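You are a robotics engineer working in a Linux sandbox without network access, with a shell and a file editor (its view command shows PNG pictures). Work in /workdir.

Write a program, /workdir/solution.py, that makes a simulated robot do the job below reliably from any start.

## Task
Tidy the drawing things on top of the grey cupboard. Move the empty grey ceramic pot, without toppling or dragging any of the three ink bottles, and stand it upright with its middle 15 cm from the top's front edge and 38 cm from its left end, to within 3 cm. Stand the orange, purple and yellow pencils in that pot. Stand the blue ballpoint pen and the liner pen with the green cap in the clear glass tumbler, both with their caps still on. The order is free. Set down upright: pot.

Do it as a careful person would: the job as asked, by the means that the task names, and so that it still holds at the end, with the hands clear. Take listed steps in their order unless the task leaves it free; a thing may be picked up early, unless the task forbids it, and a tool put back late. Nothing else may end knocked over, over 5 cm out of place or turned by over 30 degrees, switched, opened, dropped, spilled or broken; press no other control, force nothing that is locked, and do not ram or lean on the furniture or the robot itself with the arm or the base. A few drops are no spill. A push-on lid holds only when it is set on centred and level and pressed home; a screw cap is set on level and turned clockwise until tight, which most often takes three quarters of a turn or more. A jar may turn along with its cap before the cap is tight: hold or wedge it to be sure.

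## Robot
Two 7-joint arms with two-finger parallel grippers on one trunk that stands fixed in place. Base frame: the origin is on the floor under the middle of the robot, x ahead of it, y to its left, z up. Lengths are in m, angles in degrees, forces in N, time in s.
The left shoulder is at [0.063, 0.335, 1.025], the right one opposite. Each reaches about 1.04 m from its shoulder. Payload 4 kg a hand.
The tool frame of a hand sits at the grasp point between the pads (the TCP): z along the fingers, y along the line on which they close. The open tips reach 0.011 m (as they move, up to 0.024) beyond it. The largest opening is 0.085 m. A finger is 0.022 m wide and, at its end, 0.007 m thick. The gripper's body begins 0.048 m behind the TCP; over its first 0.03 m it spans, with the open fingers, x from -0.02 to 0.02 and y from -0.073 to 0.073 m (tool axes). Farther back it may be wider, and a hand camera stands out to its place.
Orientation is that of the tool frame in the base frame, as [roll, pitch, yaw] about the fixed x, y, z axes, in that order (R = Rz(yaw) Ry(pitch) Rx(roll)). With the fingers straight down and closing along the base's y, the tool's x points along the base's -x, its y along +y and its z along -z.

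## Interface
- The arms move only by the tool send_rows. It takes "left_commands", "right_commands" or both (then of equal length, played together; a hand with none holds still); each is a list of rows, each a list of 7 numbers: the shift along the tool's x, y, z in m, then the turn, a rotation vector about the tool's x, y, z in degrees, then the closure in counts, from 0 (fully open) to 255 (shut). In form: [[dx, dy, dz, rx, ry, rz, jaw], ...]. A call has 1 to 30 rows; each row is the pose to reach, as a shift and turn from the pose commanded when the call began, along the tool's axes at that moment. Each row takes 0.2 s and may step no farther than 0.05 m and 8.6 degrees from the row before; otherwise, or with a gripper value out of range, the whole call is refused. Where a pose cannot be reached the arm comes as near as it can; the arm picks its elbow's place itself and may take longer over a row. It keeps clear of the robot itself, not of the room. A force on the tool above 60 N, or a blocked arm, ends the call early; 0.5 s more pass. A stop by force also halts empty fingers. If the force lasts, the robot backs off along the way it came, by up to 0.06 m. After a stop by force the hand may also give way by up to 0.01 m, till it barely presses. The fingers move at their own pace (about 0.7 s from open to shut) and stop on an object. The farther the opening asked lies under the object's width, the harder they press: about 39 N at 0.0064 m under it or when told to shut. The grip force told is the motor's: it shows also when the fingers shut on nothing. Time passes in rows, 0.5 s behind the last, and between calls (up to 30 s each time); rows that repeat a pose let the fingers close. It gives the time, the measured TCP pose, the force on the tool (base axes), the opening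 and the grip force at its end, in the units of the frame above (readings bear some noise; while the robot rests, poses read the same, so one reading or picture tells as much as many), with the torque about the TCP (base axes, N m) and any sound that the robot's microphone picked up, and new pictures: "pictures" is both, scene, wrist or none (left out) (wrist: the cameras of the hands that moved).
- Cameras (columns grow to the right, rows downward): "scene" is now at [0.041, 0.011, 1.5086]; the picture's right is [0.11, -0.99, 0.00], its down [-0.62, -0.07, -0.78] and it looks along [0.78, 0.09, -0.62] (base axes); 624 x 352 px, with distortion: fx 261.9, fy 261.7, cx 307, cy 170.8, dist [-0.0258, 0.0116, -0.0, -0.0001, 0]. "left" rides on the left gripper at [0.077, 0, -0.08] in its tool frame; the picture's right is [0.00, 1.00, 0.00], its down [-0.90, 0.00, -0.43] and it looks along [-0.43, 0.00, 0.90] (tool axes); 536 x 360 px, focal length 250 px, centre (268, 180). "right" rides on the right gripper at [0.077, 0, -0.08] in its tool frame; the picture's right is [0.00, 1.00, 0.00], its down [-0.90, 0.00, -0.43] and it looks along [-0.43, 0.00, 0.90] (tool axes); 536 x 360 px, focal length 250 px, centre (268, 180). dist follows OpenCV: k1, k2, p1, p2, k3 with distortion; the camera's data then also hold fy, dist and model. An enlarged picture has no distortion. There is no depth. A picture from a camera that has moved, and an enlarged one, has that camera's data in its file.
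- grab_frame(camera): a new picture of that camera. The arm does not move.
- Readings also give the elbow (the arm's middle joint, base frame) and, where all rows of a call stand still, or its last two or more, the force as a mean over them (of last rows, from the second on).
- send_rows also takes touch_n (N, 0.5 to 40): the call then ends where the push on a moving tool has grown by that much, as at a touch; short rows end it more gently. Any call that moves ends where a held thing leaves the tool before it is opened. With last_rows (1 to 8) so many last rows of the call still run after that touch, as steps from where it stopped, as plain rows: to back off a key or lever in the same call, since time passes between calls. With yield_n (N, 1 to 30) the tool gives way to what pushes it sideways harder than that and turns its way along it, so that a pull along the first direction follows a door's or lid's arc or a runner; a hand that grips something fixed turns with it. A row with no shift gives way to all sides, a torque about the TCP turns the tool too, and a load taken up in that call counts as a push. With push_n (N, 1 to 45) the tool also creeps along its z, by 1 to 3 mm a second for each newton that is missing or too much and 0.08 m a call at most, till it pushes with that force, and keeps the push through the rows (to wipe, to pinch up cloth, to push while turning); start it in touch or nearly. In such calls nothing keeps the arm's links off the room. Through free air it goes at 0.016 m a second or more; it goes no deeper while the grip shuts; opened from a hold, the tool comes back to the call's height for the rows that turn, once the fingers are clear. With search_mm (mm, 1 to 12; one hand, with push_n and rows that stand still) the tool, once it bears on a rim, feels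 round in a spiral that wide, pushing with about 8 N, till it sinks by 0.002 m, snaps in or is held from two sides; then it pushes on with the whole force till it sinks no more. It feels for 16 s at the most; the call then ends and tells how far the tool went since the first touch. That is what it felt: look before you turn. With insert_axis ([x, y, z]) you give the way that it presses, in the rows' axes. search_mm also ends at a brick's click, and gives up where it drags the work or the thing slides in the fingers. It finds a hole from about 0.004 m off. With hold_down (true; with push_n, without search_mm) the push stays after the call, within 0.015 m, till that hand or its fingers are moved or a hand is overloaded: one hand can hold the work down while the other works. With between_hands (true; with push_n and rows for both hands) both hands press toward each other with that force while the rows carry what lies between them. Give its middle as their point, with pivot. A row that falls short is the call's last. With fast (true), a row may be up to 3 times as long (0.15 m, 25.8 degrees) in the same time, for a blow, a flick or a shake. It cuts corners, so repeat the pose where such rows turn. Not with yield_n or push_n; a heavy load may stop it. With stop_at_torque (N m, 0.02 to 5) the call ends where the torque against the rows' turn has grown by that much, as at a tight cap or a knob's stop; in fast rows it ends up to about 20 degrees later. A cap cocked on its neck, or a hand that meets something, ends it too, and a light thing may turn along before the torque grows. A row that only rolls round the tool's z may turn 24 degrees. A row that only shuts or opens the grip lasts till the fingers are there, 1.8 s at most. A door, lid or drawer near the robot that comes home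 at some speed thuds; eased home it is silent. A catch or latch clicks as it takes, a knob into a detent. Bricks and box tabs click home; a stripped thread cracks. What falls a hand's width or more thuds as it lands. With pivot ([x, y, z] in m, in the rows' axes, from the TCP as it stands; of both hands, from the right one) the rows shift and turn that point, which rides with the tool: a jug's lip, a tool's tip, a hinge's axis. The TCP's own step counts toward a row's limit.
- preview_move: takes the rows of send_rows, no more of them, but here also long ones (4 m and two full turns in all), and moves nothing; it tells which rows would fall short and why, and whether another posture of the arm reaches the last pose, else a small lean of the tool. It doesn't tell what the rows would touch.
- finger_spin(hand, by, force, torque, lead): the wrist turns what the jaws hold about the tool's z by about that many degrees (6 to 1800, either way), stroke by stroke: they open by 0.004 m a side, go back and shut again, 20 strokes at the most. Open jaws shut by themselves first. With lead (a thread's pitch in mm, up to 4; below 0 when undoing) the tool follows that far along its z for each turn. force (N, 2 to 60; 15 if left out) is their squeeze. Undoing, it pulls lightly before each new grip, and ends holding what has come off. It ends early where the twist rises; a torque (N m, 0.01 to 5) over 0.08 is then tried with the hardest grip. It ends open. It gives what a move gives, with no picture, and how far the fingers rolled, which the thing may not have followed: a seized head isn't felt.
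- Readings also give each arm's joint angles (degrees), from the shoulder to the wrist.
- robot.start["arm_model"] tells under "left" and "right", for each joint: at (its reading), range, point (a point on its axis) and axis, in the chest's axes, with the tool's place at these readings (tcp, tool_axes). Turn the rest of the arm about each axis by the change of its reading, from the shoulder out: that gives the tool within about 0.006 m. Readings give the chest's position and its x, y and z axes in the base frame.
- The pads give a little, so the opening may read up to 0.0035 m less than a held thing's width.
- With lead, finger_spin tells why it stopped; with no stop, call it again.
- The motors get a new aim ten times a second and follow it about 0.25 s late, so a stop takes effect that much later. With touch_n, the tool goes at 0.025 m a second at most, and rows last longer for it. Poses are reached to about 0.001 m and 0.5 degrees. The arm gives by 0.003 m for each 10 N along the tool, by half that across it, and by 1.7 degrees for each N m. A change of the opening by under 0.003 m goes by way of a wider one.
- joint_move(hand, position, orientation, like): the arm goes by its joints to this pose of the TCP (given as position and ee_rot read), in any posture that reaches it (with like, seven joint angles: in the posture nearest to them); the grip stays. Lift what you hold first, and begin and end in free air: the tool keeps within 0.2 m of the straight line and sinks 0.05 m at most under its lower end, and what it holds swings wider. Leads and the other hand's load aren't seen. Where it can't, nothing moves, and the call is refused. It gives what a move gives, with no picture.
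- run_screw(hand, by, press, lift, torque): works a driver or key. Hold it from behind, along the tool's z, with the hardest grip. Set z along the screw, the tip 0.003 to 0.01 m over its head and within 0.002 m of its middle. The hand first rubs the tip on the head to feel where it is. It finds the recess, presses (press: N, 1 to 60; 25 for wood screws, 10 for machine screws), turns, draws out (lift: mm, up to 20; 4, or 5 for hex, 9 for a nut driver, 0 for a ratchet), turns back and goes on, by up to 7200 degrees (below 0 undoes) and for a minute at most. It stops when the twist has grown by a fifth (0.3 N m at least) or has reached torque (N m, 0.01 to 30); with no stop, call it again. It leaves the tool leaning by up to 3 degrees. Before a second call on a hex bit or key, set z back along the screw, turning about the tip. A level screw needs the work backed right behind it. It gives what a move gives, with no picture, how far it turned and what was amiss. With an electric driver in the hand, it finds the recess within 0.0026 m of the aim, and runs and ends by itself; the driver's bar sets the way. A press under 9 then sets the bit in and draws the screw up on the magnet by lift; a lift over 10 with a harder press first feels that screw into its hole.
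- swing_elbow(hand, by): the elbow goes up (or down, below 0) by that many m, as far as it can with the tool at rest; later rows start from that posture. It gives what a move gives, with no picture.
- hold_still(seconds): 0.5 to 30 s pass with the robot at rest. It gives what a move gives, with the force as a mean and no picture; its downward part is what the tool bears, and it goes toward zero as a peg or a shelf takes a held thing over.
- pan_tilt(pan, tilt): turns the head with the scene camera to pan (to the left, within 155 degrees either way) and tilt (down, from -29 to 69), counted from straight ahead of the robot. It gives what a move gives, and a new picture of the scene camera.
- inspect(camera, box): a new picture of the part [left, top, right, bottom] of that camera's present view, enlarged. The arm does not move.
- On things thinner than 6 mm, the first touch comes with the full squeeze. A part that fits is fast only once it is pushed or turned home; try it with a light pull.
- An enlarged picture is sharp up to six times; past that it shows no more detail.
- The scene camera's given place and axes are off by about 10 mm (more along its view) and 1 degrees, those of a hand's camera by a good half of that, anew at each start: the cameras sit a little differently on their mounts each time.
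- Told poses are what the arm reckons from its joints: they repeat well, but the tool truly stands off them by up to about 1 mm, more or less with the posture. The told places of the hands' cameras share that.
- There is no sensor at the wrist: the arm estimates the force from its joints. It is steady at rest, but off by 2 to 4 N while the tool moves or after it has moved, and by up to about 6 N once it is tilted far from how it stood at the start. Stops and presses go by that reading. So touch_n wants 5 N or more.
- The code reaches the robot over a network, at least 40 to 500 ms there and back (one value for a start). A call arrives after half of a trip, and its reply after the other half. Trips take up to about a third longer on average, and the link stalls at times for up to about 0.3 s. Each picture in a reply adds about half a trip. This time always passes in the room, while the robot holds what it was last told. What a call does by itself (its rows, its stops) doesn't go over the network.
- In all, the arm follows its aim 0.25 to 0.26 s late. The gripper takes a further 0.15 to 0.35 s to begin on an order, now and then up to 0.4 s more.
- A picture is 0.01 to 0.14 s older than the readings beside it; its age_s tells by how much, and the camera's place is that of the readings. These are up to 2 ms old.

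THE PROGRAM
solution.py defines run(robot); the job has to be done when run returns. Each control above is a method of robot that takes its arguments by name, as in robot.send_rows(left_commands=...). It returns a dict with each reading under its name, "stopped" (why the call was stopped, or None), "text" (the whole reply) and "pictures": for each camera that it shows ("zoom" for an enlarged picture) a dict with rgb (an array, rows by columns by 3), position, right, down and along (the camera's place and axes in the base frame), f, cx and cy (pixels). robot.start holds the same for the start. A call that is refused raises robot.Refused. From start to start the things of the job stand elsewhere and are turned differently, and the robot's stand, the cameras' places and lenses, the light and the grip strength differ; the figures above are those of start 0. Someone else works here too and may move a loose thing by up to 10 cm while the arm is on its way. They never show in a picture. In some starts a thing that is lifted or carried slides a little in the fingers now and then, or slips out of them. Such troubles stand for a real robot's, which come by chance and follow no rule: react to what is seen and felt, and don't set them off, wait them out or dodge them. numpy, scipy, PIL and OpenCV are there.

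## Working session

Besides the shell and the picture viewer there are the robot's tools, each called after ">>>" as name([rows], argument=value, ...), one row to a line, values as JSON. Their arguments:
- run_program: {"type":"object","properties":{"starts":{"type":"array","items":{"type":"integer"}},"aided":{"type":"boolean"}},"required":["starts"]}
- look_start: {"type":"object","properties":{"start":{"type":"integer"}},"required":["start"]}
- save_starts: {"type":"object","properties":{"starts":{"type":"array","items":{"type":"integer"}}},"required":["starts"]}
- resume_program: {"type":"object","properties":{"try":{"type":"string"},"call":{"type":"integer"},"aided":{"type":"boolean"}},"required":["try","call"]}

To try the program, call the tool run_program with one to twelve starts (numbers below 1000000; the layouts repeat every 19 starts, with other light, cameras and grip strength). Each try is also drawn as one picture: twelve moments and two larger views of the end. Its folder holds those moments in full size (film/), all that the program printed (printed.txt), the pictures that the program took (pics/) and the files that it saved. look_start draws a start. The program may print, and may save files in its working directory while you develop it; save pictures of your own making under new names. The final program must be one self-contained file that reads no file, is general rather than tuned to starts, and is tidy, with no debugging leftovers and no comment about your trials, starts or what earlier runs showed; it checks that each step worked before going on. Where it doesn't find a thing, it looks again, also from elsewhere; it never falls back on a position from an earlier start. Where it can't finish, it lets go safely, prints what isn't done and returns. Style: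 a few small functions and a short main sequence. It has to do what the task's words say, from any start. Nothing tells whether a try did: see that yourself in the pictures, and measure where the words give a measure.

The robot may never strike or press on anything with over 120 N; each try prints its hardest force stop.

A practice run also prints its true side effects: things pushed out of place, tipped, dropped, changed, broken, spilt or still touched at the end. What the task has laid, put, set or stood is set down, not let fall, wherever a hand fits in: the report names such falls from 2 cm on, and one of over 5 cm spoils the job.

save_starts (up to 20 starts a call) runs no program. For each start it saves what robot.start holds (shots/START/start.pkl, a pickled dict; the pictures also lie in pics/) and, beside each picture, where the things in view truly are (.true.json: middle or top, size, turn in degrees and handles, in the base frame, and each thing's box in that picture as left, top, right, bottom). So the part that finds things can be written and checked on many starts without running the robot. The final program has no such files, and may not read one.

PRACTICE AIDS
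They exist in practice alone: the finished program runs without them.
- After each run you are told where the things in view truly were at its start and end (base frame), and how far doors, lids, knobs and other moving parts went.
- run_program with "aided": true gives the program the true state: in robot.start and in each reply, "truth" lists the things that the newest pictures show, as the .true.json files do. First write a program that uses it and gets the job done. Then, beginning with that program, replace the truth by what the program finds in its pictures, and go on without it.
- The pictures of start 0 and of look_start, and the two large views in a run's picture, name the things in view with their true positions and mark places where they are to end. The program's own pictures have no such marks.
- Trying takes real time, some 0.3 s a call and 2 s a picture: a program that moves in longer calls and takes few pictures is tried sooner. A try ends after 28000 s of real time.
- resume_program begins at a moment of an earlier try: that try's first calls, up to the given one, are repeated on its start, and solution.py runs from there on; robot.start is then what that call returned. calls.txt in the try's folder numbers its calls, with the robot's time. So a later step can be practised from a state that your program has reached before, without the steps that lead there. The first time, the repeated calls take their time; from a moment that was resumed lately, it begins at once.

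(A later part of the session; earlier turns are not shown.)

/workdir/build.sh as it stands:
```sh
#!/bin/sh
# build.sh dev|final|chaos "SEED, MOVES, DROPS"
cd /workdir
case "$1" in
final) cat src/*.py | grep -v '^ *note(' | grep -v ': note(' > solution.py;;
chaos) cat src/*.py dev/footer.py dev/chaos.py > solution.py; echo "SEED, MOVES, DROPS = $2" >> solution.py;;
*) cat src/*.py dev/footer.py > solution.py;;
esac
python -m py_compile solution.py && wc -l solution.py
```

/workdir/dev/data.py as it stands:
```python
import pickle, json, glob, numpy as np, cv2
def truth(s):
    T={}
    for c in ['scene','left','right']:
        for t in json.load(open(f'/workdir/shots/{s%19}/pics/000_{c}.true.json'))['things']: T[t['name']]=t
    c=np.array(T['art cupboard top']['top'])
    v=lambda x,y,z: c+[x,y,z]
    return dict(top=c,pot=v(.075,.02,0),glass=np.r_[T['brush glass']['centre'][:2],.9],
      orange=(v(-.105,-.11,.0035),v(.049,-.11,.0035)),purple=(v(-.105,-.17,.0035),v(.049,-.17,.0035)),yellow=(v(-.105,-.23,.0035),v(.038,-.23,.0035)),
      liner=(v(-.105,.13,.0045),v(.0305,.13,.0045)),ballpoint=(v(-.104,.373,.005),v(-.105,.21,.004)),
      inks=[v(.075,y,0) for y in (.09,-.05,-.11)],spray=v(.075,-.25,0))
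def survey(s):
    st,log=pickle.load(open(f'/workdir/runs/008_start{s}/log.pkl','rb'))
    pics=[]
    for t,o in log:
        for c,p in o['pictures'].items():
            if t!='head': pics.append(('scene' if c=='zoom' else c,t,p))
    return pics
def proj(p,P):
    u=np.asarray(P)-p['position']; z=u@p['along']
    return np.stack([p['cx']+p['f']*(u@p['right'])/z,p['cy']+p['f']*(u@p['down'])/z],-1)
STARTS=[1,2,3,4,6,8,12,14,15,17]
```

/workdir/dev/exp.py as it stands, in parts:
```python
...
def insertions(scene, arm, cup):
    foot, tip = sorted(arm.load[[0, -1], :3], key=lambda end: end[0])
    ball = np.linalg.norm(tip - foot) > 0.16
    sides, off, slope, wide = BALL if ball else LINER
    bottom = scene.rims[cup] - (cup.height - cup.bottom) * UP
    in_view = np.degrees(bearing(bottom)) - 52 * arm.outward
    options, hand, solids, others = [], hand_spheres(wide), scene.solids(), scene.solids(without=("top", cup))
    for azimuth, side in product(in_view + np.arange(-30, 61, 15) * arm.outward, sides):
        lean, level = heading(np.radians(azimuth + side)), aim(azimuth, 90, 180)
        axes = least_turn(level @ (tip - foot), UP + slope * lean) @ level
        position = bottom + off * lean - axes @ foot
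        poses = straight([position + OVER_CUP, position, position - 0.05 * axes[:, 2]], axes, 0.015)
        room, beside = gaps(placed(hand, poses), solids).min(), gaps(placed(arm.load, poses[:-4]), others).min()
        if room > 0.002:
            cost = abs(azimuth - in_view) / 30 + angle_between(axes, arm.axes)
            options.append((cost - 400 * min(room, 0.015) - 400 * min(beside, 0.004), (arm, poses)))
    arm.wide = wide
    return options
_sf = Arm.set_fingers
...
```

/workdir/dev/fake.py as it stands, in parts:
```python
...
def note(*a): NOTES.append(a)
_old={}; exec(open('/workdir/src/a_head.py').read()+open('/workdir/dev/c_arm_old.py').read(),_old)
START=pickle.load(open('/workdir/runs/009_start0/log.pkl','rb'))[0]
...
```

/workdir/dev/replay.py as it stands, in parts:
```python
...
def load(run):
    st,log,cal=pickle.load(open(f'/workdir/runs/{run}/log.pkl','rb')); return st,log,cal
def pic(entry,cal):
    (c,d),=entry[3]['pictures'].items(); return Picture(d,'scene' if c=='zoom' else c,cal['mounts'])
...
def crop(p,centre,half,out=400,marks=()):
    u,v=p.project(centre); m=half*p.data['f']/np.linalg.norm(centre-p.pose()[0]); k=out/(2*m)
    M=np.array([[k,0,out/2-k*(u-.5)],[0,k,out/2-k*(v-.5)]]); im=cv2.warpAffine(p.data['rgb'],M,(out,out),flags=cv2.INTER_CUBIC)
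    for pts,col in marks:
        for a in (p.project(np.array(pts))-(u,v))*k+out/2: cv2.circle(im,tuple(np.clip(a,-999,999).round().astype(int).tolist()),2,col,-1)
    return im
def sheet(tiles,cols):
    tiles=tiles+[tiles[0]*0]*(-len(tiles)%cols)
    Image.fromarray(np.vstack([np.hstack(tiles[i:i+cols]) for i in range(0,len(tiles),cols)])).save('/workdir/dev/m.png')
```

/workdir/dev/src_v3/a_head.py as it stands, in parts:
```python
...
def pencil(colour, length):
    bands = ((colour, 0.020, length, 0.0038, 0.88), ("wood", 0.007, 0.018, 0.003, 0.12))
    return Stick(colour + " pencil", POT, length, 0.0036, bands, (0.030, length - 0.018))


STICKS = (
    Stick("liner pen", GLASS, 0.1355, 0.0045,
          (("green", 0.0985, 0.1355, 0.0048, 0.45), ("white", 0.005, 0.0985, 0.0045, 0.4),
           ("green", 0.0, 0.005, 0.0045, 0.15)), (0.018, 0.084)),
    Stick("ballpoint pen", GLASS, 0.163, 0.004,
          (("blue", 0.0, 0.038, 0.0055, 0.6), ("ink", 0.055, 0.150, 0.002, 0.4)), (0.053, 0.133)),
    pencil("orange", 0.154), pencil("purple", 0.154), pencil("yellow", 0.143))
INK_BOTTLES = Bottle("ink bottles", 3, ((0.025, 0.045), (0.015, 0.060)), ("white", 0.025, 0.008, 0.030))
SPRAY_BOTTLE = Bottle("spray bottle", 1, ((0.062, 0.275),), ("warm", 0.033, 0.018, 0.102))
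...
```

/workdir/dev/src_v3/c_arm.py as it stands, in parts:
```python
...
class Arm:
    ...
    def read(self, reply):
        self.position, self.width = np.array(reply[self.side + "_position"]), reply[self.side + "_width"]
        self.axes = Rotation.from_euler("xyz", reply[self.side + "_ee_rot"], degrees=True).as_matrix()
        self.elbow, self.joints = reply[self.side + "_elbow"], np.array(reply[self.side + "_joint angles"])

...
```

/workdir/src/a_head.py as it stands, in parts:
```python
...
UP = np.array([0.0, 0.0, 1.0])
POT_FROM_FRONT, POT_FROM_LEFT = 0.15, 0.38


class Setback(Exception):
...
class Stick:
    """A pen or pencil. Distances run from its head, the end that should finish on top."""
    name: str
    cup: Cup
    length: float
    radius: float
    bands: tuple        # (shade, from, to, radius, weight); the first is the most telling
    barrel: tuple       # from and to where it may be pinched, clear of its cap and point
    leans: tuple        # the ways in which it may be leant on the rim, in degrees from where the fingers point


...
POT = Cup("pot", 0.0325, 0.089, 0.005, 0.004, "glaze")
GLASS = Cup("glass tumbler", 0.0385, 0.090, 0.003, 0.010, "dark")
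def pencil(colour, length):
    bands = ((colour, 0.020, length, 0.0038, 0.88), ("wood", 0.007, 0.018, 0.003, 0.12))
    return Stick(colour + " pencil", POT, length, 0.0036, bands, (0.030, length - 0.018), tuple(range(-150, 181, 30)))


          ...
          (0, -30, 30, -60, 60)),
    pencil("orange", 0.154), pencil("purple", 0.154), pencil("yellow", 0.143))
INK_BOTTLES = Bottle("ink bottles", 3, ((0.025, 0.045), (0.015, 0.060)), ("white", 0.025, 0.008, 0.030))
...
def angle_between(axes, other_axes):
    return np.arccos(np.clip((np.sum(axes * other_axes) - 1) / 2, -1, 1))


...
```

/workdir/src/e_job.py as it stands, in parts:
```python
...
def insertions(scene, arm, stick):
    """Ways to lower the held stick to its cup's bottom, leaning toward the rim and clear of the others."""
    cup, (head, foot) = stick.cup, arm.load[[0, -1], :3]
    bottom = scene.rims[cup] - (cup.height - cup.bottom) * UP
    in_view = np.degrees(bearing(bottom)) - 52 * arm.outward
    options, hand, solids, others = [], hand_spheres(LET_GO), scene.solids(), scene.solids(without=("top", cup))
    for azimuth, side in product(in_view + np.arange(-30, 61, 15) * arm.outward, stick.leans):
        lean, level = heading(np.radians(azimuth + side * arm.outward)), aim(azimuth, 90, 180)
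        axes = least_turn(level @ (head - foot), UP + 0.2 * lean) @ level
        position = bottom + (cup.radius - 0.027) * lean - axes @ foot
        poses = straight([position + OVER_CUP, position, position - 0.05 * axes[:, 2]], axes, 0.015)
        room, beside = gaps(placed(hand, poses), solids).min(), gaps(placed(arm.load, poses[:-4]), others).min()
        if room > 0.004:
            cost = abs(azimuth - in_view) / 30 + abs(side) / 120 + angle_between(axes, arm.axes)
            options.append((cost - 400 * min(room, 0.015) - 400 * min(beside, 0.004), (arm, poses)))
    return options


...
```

```bash
cd /workdir && python - <<'E'
exec(open('/workdir/dev/replay.py').read())
st,log,cal=load('016_start41'); rim=np.array([0.891,0.073,0.992]); tiles=[]
for i in (184,185,186,*[j for j in range(187,215) if log[j][3].get('pictures')][:4]):
    tiles.append(crop(pic(log[i],cal),rim,0.11,300))
tiles=tiles[:7]+[tiles[0]*0]
for k in (0,1,3,9):
    im=np.array(Image.open(f'runs/019_start41/w{k}.png'))
    tiles.append(cv2.resize(im[60:360,118:418] if k<9 else im[:300,:300],(300,300)))
sheet(tiles,4)
E
```

```text
(no output)
```

View /workdir/dev/m.png

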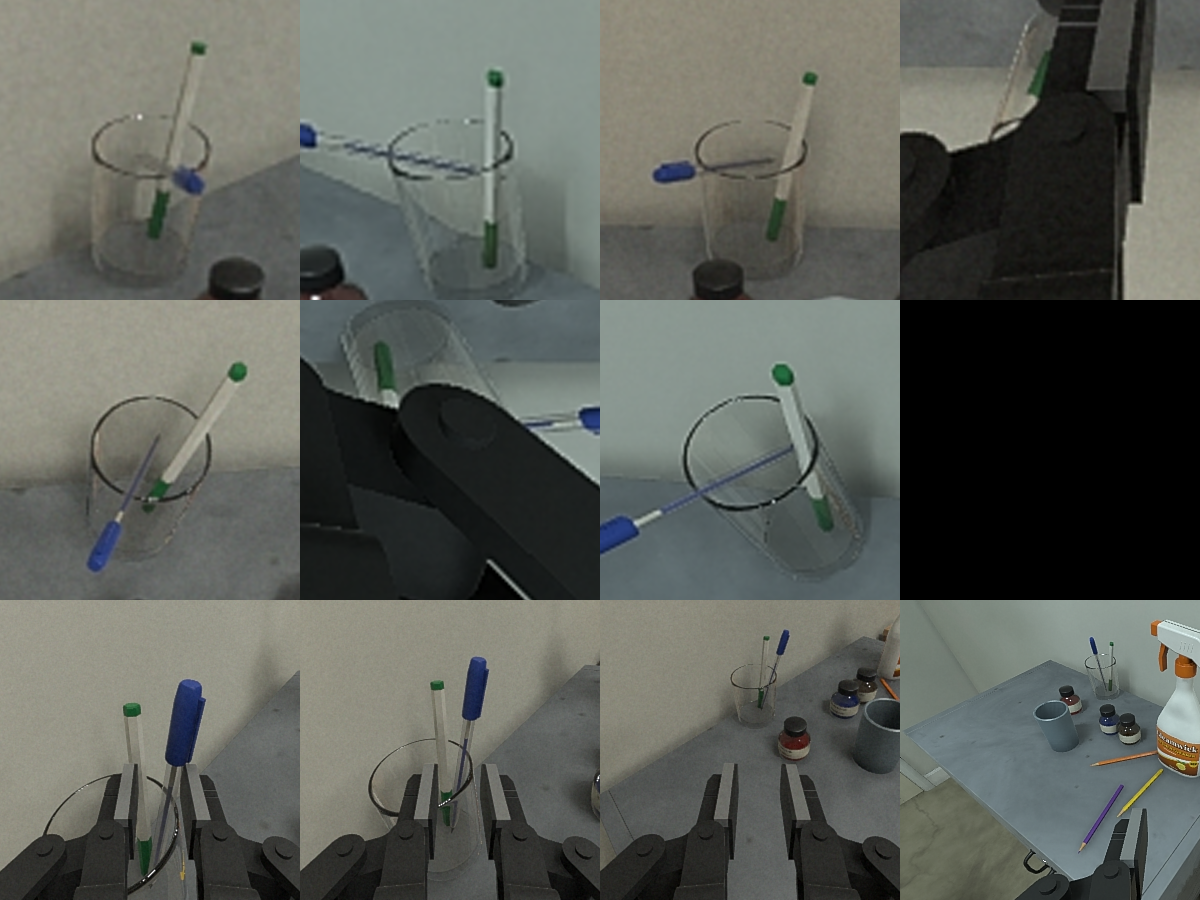

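```bash
cd /workdir && python - <<'E'
def sub(f,a,b):
    s=open(f).read(); assert s.count(a)==1,(f,a); open(f,'w').write(s.replace(a,b))
sub('src/a_head.py','''    leans: tuple        # the ways in which it may be leant on the rim, in degrees from where the fingers point
''','''    leans: tuple = LEANS
''')
sub('src/a_head.py','''POT_FROM_FRONT, POT_FROM_LEFT = 0.15, 0.38
''','''POT_FROM_FRONT, POT_FROM_LEFT = 0.15, 0.38
LEANS = tuple(range(-150, 181, 30))     # ways to lean a pen on a rim, in degrees from where the fingers point
''')
s=open('src/a_head.py').read()
a=s.index('    return Stick(colour + " pencil"'); b=s.index('    pencil("orange", 0.154)')
s=s[:a]+'''    return Stick(colour + " pencil", POT, length, 0.0036, bands, (0.030, length - 0.018))


# The ballpoint goes in first and leans away from the hand, so that its cap cannot catch on a finger.
STICKS = (
    Stick("ballpoint pen", GLASS, 0.163, 0.004,
          (("blue", 0.0, 0.038, 0.0055, 0.6), ("ink", 0.055, 0.150, 0.002, 0.4)), (0.053, 0.133), (-30, -60, 60)),
    Stick("liner pen", GLASS, 0.1355, 0.0045,
          (("green", 0.0985, 0.1355, 0.0048, 0.45), ("white", 0.005, 0.0985, 0.0045, 0.4),
           ("green", 0.0, 0.005, 0.0045, 0.15)), (0.018, 0.084)),
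'''+s[b:]
open('src/a_head.py','w').write(s)
sub('src/e_job.py','arm.outward, stick.leans):','arm.outward, LEANS):')
sub('src/e_job.py','''            cost = abs(azimuth - in_view) / 30 + abs(side) / 120 + angle_between(axes, arm.axes)
            options.append((cost - 400 * min(room, 0.015) - 400 * min(beside, 0.004), (arm, poses)))
''','''            cost = abs(azimuth - in_view) / 30 + angle_between(axes, arm.axes)
            cost += abs(side) / 120 + 6 * (side not in stick.leans)
            options.append((cost - 400 * min(room, 0.015) - 400 * min(beside, 0.004), (arm, poses)))
''')
E
./build.sh dev; cat >> solution.py <<'E'
def next_thing(scene, tries):
    return next((k for k in STICKS[:2] if not tries[k]), None)
E
awk 'length>120' src/*.py
```

```text
984 solution.py
```

>>> run_program(starts=[23,26,33,39,41,28,35,42])

```text
start 23: the program ran to its end; ended at 218 s after 125 calls; force stops 0; side effects: none; picture: runs/020_start23/film.png
truly, at the start (base frame, m): pen pot middle [0.83, 0.02, 0.945], turned 180.0 degrees; art cupboard top top [0.755, 0.0, 0.9], turned -90.0 degrees; coloured pencil middle [0.727, -0.11, 0.903], turned -90.0 degrees; coloured pencil middle [0.727, -0.17, 0.903], turned -90.0 degrees; coloured pencil middle [0.721, -0.23, 0.903], turned -90.0 degrees; liner pen middle [0.714, 0.13, 0.904], turned -90.0 degrees; brush glass middle [0.946, 0.016, 0.946], turned 179.0 degrees; ballpoint pen middle [0.65, 0.283, 0.904], turned -90.0 degrees; red ink bottle middle [0.83, 0.09, 0.93], turned 180.0 degrees; blue ink bottle middle [0.83, -0.05, 0.93], turned 180.0 degrees; brown ink bottle middle [0.83, -0.11, 0.93], turned 180.0 degrees
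truly, at the end (base frame, m): pen pot middle [0.83, 0.02, 0.945], turned 180.0 degrees; art cupboard top top [0.755, 0.0, 0.9], turned -90.0 degrees; coloured pencil middle [0.727, -0.11, 0.903], turned -90.0 degrees; coloured pencil middle [0.727, -0.17, 0.903], turned -90.0 degrees; coloured pencil middle [0.721, -0.23, 0.903], turned -90.0 degrees; liner pen middle [0.919, 0.004, 0.983], turned 24.0 degrees; brush glass middle [0.946, 0.016, 0.946], turned 179.0 degrees; ballpoint pen middle [0.948, 0.002, 0.969], turned 149.0 degrees; red ink bottle middle [0.83, 0.09, 0.93], turned 180.0 degrees; blue ink bottle middle [0.83, -0.05, 0.93], turned 180.0 degrees; brown ink bottle middle [0.83, -0.11, 0.93], turned 180.0 degrees; ink bottle cap middle [0.65, -0.6, 0.937], turned -90.0 degrees; black ink bottle middle [0.65, -0.6, 0.91], turned -90.0 degrees; spray bottle trigger middle [0.83, -0.214, 1.125], turned to -0.0 degrees (shut 0.0, open 20.0); spray bottle middle [0.83, -0.25, 1.035], turned -90.0 degrees
truly, parts that move: spray bottle trigger turns from 0 (shut) to 20 (open) degrees: -0 at the start, -0 to -0 on the way, -0 at the end
Not done: pot, orange pencil, purple pencil, yellow pencil.

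start 26: the program ran to its end; ended at 168 s after 93 calls; force stops 0; side effects: none; picture: runs/020_start26/film.png
truly, at the start (base frame, m): pen pot middle [0.78, 0.02, 0.945], turned 180.0 degrees; art cupboard top top [0.705, 0.0, 0.9], turned -90.0 degrees; coloured pencil middle [0.677, -0.11, 0.903], turned -90.0 degrees; coloured pencil middle [0.677, -0.17, 0.903], turned -90.0 degrees; coloured pencil middle [0.671, -0.23, 0.903], turned -90.0 degrees; liner pen middle [0.664, 0.13, 0.904], turned -90.0 degrees; brush glass middle [0.89, 0.297, 0.946], turned 85.0 degrees; ballpoint pen middle [0.6, 0.283, 0.904], turned -90.0 degrees; red ink bottle middle [0.78, 0.09, 0.93], turned 180.0 degrees; blue ink bottle middle [0.78, -0.05, 0.93], turned 180.0 degrees; brown ink bottle middle [0.78, -0.11, 0.93], turned 180.0 degrees; pen cap middle [0.601, 0.354, 0.905], turned -90.0 degrees; spray bottle trigger middle [0.78, -0.214, 1.125], turned to -0.0 degrees (shut 0.0, open 20.0)
truly, at the end (base frame, m): pen pot middle [0.78, 0.02, 0.945], turned 180.0 degrees; art cupboard top top [0.705, 0.0, 0.9], turned -90.0 degrees; coloured pencil middle [0.677, -0.11, 0.903], turned -90.0 degrees; coloured pencil middle [0.677, -0.17, 0.903], turned -90.0 degrees; coloured pencil middle [0.671, -0.23, 0.903], turned -90.0 degrees; liner pen middle [0.865, 0.283, 0.982], turned 58.0 degrees; brush glass middle [0.89, 0.297, 0.946], turned 85.0 degrees; ballpoint pen middle [0.895, 0.284, 0.969], turned 177.0 degrees; red ink bottle middle [0.78, 0.09, 0.93], turned 180.0 degrees; blue ink bottle middle [0.78, -0.05, 0.93], turned 180.0 degrees; brown ink bottle middle [0.78, -0.11, 0.93], turned 180.0 degrees; ink bottle cap middle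 [0.6, -0.6, 0.937], turned -90.0 degrees; spray bottle trigger middle [0.78, -0.214, 1.125], turned to -0.0 degrees (shut 0.0, open 20.0); black ink bottle middle [0.6, -0.6, 0.91], turned -90.0 degrees; spray bottle middle [0.78, -0.25, 1.035], turned -90.0 degrees
truly, parts that move: spray bottle trigger turns from 0 (shut) to 20 (open) degrees: -0 at the start, -0 to -0 on the way, -0 at the end
Not done: pot, orange pencil, purple pencil, yellow pencil.

start 33: the program ran to its end; ended at 160 s after 94 calls; force stops 0; side effects: none; picture: runs/020_start33/film.png
truly, at the start (base frame, m): pen pot middle [0.83, 0.02, 0.945], turned 180.0 degrees; art cupboard top top [0.755, 0.0, 0.9], turned -90.0 degrees; coloured pencil middle [0.727, -0.11, 0.903], turned -90.0 degrees; coloured pencil middle [0.727, -0.17, 0.903], turned -90.0 degrees; coloured pencil middle [0.721, -0.23, 0.903], turned -90.0 degrees; liner pen middle [0.714, 0.13, 0.904], turned -90.0 degrees; brush glass middle [0.762, 0.244, 0.946], turned 140.0 degrees; ballpoint pen middle [0.65, 0.283, 0.904], turned -90.0 degrees; red ink bottle middle [0.83, 0.09, 0.93], turned 180.0 degrees; blue ink bottle middle [0.83, -0.05, 0.93], turned 180.0 degrees; brown ink bottle middle [0.83, -0.11, 0.93], turned 180.0 degrees
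truly, at the end (base frame, m): pen pot middle [0.83, 0.02, 0.945], turned 180.0 degrees; art cupboard top top [0.755, 0.0, 0.9], turned -90.0 degrees; coloured pencil middle [0.727, -0.11, 0.903], turned -90.0 degrees; coloured pencil middle [0.727, -0.17, 0.903], turned -90.0 degrees; coloured pencil middle [0.721, -0.23, 0.903], turned -90.0 degrees; liner pen middle [0.79, 0.24, 0.982], turned 56.0 degrees; brush glass middle [0.762, 0.244, 0.946], turned 140.0 degrees; ballpoint pen middle [0.767, 0.231, 0.969], turned 156.0 degrees; red ink bottle middle [0.83, 0.09, 0.93], turned 180.0 degrees; blue ink bottle middle [0.83, -0.05, 0.93], turned 180.0 degrees; brown ink bottle middle [0.83, -0.11, 0.93], turned 180.0 degrees; ink bottle cap middle [0.65, -0.6, 0.937], turned -90.0 degrees; black ink bottle middle [0.65, -0.6, 0.91], turned -90.0 degrees; spray bottle trigger middle [0.83, -0.214, 1.125], turned to -0.0 degrees (shut 0.0, open 20.0); pen cap middle [0.785, 0.19, 1.025], turned 156.0 degrees; spray bottle middle [0.83, -0.25, 1.035], turned -90.0 degrees
truly, parts that move: spray bottle trigger turns from 0 (shut) to 20 (open) degrees: -0 at the start, -0 to -0 on the way, -0 at the end
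Not done: pot, orange pencil, purple pencil, yellow pencil.

start 39: the program ran to its end; ended at 171 s after 94 calls; force stops 0; side effects: none; picture: runs/020_start39/film.png
truly, at the start (base frame, m): pen pot middle [0.83, 0.07, 0.945], turned 180.0 degrees; art cupboard top top [0.755, 0.05, 0.9], turned -90.0 degrees; coloured pencil middle [0.727, -0.06, 0.903], turned -90.0 degrees; coloured pencil middle [0.727, -0.12, 0.903], turned -90.0 degrees; coloured pencil middle [0.721, -0.18, 0.903], turned -90.0 degrees; liner pen middle [0.714, 0.18, 0.904], turned -90.0 degrees; brush glass middle [0.772, 0.3, 0.946], turned -153.0 degrees; ballpoint pen middle [0.65, 0.333, 0.904], turned -90.0 degrees; red ink bottle middle [0.83, 0.14, 0.93], turned 180.0 degrees; blue ink bottle middle [0.83, 0.0, 0.93], turned 180.0 degrees; brown ink bottle middle [0.83, -0.06, 0.93], turned 180.0 degrees
truly, at the end (base frame, m): pen pot middle [0.83, 0.07, 0.945], turned 180.0 degrees; art cupboard top top [0.755, 0.05, 0.9], turned -90.0 degrees; coloured pencil middle [0.727, -0.06, 0.903], turned -90.0 degrees; coloured pencil middle [0.727, -0.12, 0.903], turned -90.0 degrees; coloured pencil middle [0.721, -0.18, 0.903], turned -90.0 degrees; liner pen middle [0.797, 0.313, 0.982], turned 60.0 degrees; brush glass middle [0.772, 0.3, 0.946], turned -153.0 degrees; ballpoint pen middle [0.777, 0.287, 0.969], turned 169.0 degrees; red ink bottle middle [0.83, 0.14, 0.93], turned 180.0 degrees; blue ink bottle middle [0.83, 0.0, 0.93], turned 180.0 degrees; brown ink bottle middle [0.83, -0.06, 0.93], turned 180.0 degrees; ink bottle cap middle [0.65, -0.55, 0.937], turned -90.0 degrees; black ink bottle middle [0.65, -0.55, 0.91],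 turned -90.0 degrees; pen cap middle [0.798, 0.248, 1.025], turned 169.0 degrees; spray bottle trigger middle [0.83, -0.164, 1.125], turned to -0.0 degrees (shut 0.0, open 20.0); spray bottle middle [0.83, -0.2, 1.035], turned -90.0 degrees
truly, parts that move: spray bottle trigger turns from 0 (shut) to 20 (open) degrees: -0 at the start, -0 to -0 on the way, -0 at the end
Not done: pot, orange pencil, purple pencil, yellow pencil.

start 41: the program ran to its end; ended at 163 s after 94 calls; force stops 0; side effects: none; picture: runs/020_start41/film.png
truly, at the start (base frame, m): pen pot middle [0.78, 0.02, 0.945], turned -180.0 degrees; art cupboard top top [0.705, 0.0, 0.9], turned -90.0 degrees; coloured pencil middle [0.677, -0.11, 0.903], turned -90.0 degrees; coloured pencil middle [0.677, -0.17, 0.903], turned -90.0 degrees; coloured pencil middle [0.672, -0.23, 0.903], turned -90.0 degrees; liner pen middle [0.664, 0.13, 0.904], turned -90.0 degrees; brush glass middle [0.891, 0.073, 0.946], turned -54.0 degrees; ballpoint pen middle [0.6, 0.283, 0.904], turned -90.0 degrees; red ink bottle middle [0.78, 0.09, 0.93], turned 180.0 degrees; blue ink bottle middle [0.78, -0.05, 0.93], turned 180.0 degrees; brown ink bottle middle [0.78, -0.11, 0.93], turned 180.0 degrees; pen cap middle [0.601, 0.355, 0.905], turned -90.0 degrees; spray bottle trigger middle [0.78, -0.213, 1.125], turned to -0.0 degrees (shut 0.0, open 20.0)
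truly, at the end (base frame, m): pen pot middle [0.78, 0.02, 0.945], turned -180.0 degrees; art cupboard top top [0.705, 0.0, 0.9], turned -90.0 degrees; coloured pencil middle [0.677, -0.11, 0.903], turned -90.0 degrees; coloured pencil middle [0.677, -0.17, 0.903], turned -90.0 degrees; coloured pencil middle [0.672, -0.23, 0.903], turned -90.0 degrees; liner pen middle [0.863, 0.067, 0.982], turned 41.0 degrees; brush glass middle [0.891, 0.073, 0.946], turned -54.0 degrees; ballpoint pen middle [0.893, 0.06, 0.969], turned 142.0 degrees; red ink bottle middle [0.78, 0.09, 0.93], turned 180.0 degrees; blue ink bottle middle [0.78, -0.05, 0.93], turned 180.0 degrees; brown ink bottle middle [0.78, -0.11, 0.93], turned 180.0 degrees; ink bottle cap middle [0.6, -0.6, 0.937], turned -90.0 degrees; spray bottle trigger middle [0.78, -0.213, 1.125], turned to -0.0 degrees (shut 0.0, open 20.0); black ink bottle middle [0.6, -0.6, 0.91], turned -90.0 degrees; spray bottle middle [0.78, -0.25, 1.035], turned -90.0 degrees
truly, parts that move: spray bottle trigger turns from 0 (shut) to 20 (open) degrees: -0 at the start, -0 to -0 on the way, -0 at the end
Not done: pot, orange pencil, purple pencil, yellow pencil.

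start 28: the program ran to its end; ended at 189 s after 93 calls; force stops 0; side effects: none; picture: runs/020_start28/film.png
truly, at the start (base frame, m): pen pot middle [0.78, 0.07, 0.945], turned 180.0 degrees; art cupboard top top [0.705, 0.05, 0.9], turned -90.0 degrees; coloured pencil middle [0.677, -0.06, 0.903], turned -90.0 degrees; coloured pencil middle [0.677, -0.12, 0.903], turned -90.0 degrees; coloured pencil middle [0.671, -0.18, 0.903], turned -90.0 degrees; liner pen middle [0.664, 0.18, 0.904], turned -90.0 degrees; brush glass middle [0.786, 0.258, 0.946], turned -22.0 degrees; ballpoint pen middle [0.6, 0.333, 0.904], turned -90.0 degrees; red ink bottle middle [0.78, 0.14, 0.93], turned 180.0 degrees; blue ink bottle middle [0.78, 0.0, 0.93], turned 180.0 degrees; brown ink bottle middle [0.78, -0.06, 0.93], turned 180.0 degrees; pen cap middle [0.601, 0.404, 0.905], turned -90.0 degrees; spray bottle trigger middle [0.78, -0.164, 1.125], turned to -0.0 degrees (shut 0.0, open 20.0); pen cap middle [0.717, 0.18, 0.904], turned -90.0 degrees
truly, at the end (base frame, m): pen pot middle [0.78, 0.07, 0.945], turned 180.0 degrees; art cupboard top top [0.705, 0.05, 0.9], turned -90.0 degrees; coloured pencil middle [0.677, -0.06, 0.903], turned -90.0 degrees; coloured pencil middle [0.677, -0.12, 0.903], turned -90.0 degrees; coloured pencil middle [0.671, -0.18, 0.903], turned -90.0 degrees; liner pen middle [0.812, 0.269, 0.982], turned 56.0 degrees; brush glass middle [0.786, 0.258, 0.946], turned -22.0 degrees; ballpoint pen middle [0.789, 0.244, 0.969], turned 170.0 degrees; red ink bottle middle [0.78, 0.14, 0.93], turned 180.0 degrees; blue ink bottle middle [0.78, 0.0, 0.93], turned 180.0 degrees; brown ink bottle middle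 [0.78, -0.06, 0.93], turned 180.0 degrees; ink bottle cap middle [0.6, -0.55, 0.937], turned -90.0 degrees; black ink bottle middle [0.6, -0.55, 0.91], turned -90.0 degrees; spray bottle trigger middle [0.78, -0.164, 1.125], turned to -0.0 degrees (shut 0.0, open 20.0); spray bottle middle [0.78, -0.2, 1.035], turned -90.0 degrees; pen cap middle [0.806, 0.202, 1.025], turned 170.0 degrees
truly, parts that move: spray bottle trigger turns from 0 (shut) to 20 (open) degrees: -0 at the start, -0 to -0 on the way, -0 at the end
Not done: pot, orange pencil, purple pencil, yellow pencil.

start 35: the program ran to its end; ended at 171 s after 93 calls; force stops 0; side effects: none; picture: runs/020_start35/film.png
truly, at the start (base frame, m): pen pot middle [0.78, -0.03, 0.945], turned 180.0 degrees; art cupboard top top [0.705, -0.05, 0.9], turned -90.0 degrees; coloured pencil middle [0.677, -0.16, 0.903], turned -90.0 degrees; coloured pencil middle [0.677, -0.22, 0.903], turned -90.0 degrees; coloured pencil middle [0.671, -0.28, 0.903], turned -90.0 degrees; liner pen middle [0.664, 0.08, 0.904], turned -90.0 degrees; brush glass middle [0.805, 0.227, 0.946], turned 23.0 degrees; ballpoint pen middle [0.6, 0.233, 0.904], turned -90.0 degrees; red ink bottle middle [0.78, 0.04, 0.93], turned 180.0 degrees; blue ink bottle middle [0.78, -0.1, 0.93], turned 180.0 degrees; brown ink bottle middle [0.78, -0.16, 0.93], turned 180.0 degrees; pen cap middle [0.601, 0.304, 0.905], turned -90.0 degrees
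truly, at the end (base frame, m): pen pot middle [0.78, -0.03, 0.945], turned 180.0 degrees; art cupboard top top [0.705, -0.05, 0.9], turned -90.0 degrees; coloured pencil middle [0.677, -0.16, 0.903], turned -90.0 degrees; coloured pencil middle [0.677, -0.22, 0.903], turned -90.0 degrees; coloured pencil middle [0.671, -0.28, 0.903], turned -90.0 degrees; liner pen middle [0.832, 0.237, 0.982], turned 53.0 degrees; brush glass middle [0.805, 0.227, 0.946], turned 23.0 degrees; ballpoint pen middle [0.809, 0.214, 0.969], turned 165.0 degrees; red ink bottle middle [0.78, 0.04, 0.93], turned 180.0 degrees; blue ink bottle middle [0.78, -0.1, 0.93], turned 180.0 degrees; brown ink bottle middle [0.78, -0.16, 0.93], turned 180.0 degrees; spray bottle trigger middle [0.78, -0.264, 1.125], turned to -0.0 degrees (shut 0.0, open 20.0); ink bottle cap middle [0.6, -0.65, 0.937], turned -90.0 degrees; spray bottle middle [0.78, -0.3, 1.035], turned -90.0 degrees; black ink bottle middle [0.6, -0.65, 0.91], turned -90.0 degrees; pen cap middle [0.828, 0.173, 1.025], turned 165.0 degrees
truly, parts that move: spray bottle trigger turns from 0 (shut) to 20 (open) degrees: -0 at the start, -0 to -0 on the way, -0 at the end
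Not done: pot, orange pencil, purple pencil, yellow pencil.

start 42: the program ran to its end; ended at 168 s after 97 calls; force stops 0; side effects: none; picture: runs/020_start42/film.png
truly, at the start (base frame, m): pen pot middle [0.83, 0.02, 0.945], turned 180.0 degrees; art cupboard top top [0.755, 0.0, 0.9], turned -90.0 degrees; coloured pencil middle [0.727, -0.11, 0.903], turned -90.0 degrees; coloured pencil middle [0.727, -0.17, 0.903], turned -90.0 degrees; coloured pencil middle [0.721, -0.23, 0.903], turned -90.0 degrees; liner pen middle [0.714, 0.13, 0.904], turned -90.0 degrees; brush glass middle [0.946, 0.016, 0.946], turned 179.0 degrees; ballpoint pen middle [0.65, 0.283, 0.904], turned -90.0 degrees; red ink bottle middle [0.83, 0.09, 0.93], turned 180.0 degrees; blue ink bottle middle [0.83, -0.05, 0.93], turned 180.0 degrees; brown ink bottle middle [0.83, -0.11, 0.93], turned 180.0 degrees
truly, at the end (base frame, m): pen pot middle [0.83, 0.02, 0.945], turned 180.0 degrees; art cupboard top top [0.755, 0.0, 0.9], turned -90.0 degrees; coloured pencil middle [0.727, -0.11, 0.903], turned -90.0 degrees; coloured pencil middle [0.727, -0.17, 0.903], turned -90.0 degrees; coloured pencil middle [0.721, -0.23, 0.903], turned -90.0 degrees; liner pen middle [0.953, 0.044, 0.982], turned 37.0 degrees; brush glass middle [0.946, 0.016, 0.946], turned 179.0 degrees; ballpoint pen middle [0.946, 0.001, 0.969], turned 144.0 degrees; red ink bottle middle [0.83, 0.09, 0.93], turned 180.0 degrees; blue ink bottle middle [0.83, -0.05, 0.93], turned 180.0 degrees; brown ink bottle middle [0.83, -0.11, 0.93], turned 180.0 degrees; ink bottle cap middle [0.65, -0.6, 0.937], turned -90.0 degrees; black ink bottle middle [0.65, -0.6, 0.91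], turned -90.0 degrees; spray bottle trigger middle [0.83, -0.214, 1.125], turned to -0.0 degrees (shut 0.0, open 20.0); spray bottle middle [0.83, -0.25, 1.035], turned -90.0 degrees
truly, parts that move: spray bottle trigger turns from 0 (shut) to 20 (open) degrees: -0 at the start, -0 to -0 on the way, -0 at the end
Not done: pot, orange pencil, purple pencil, yellow pencil.
```

```bash
cd /workdir && ./build.sh dev
```

```text
984 solution.py
```

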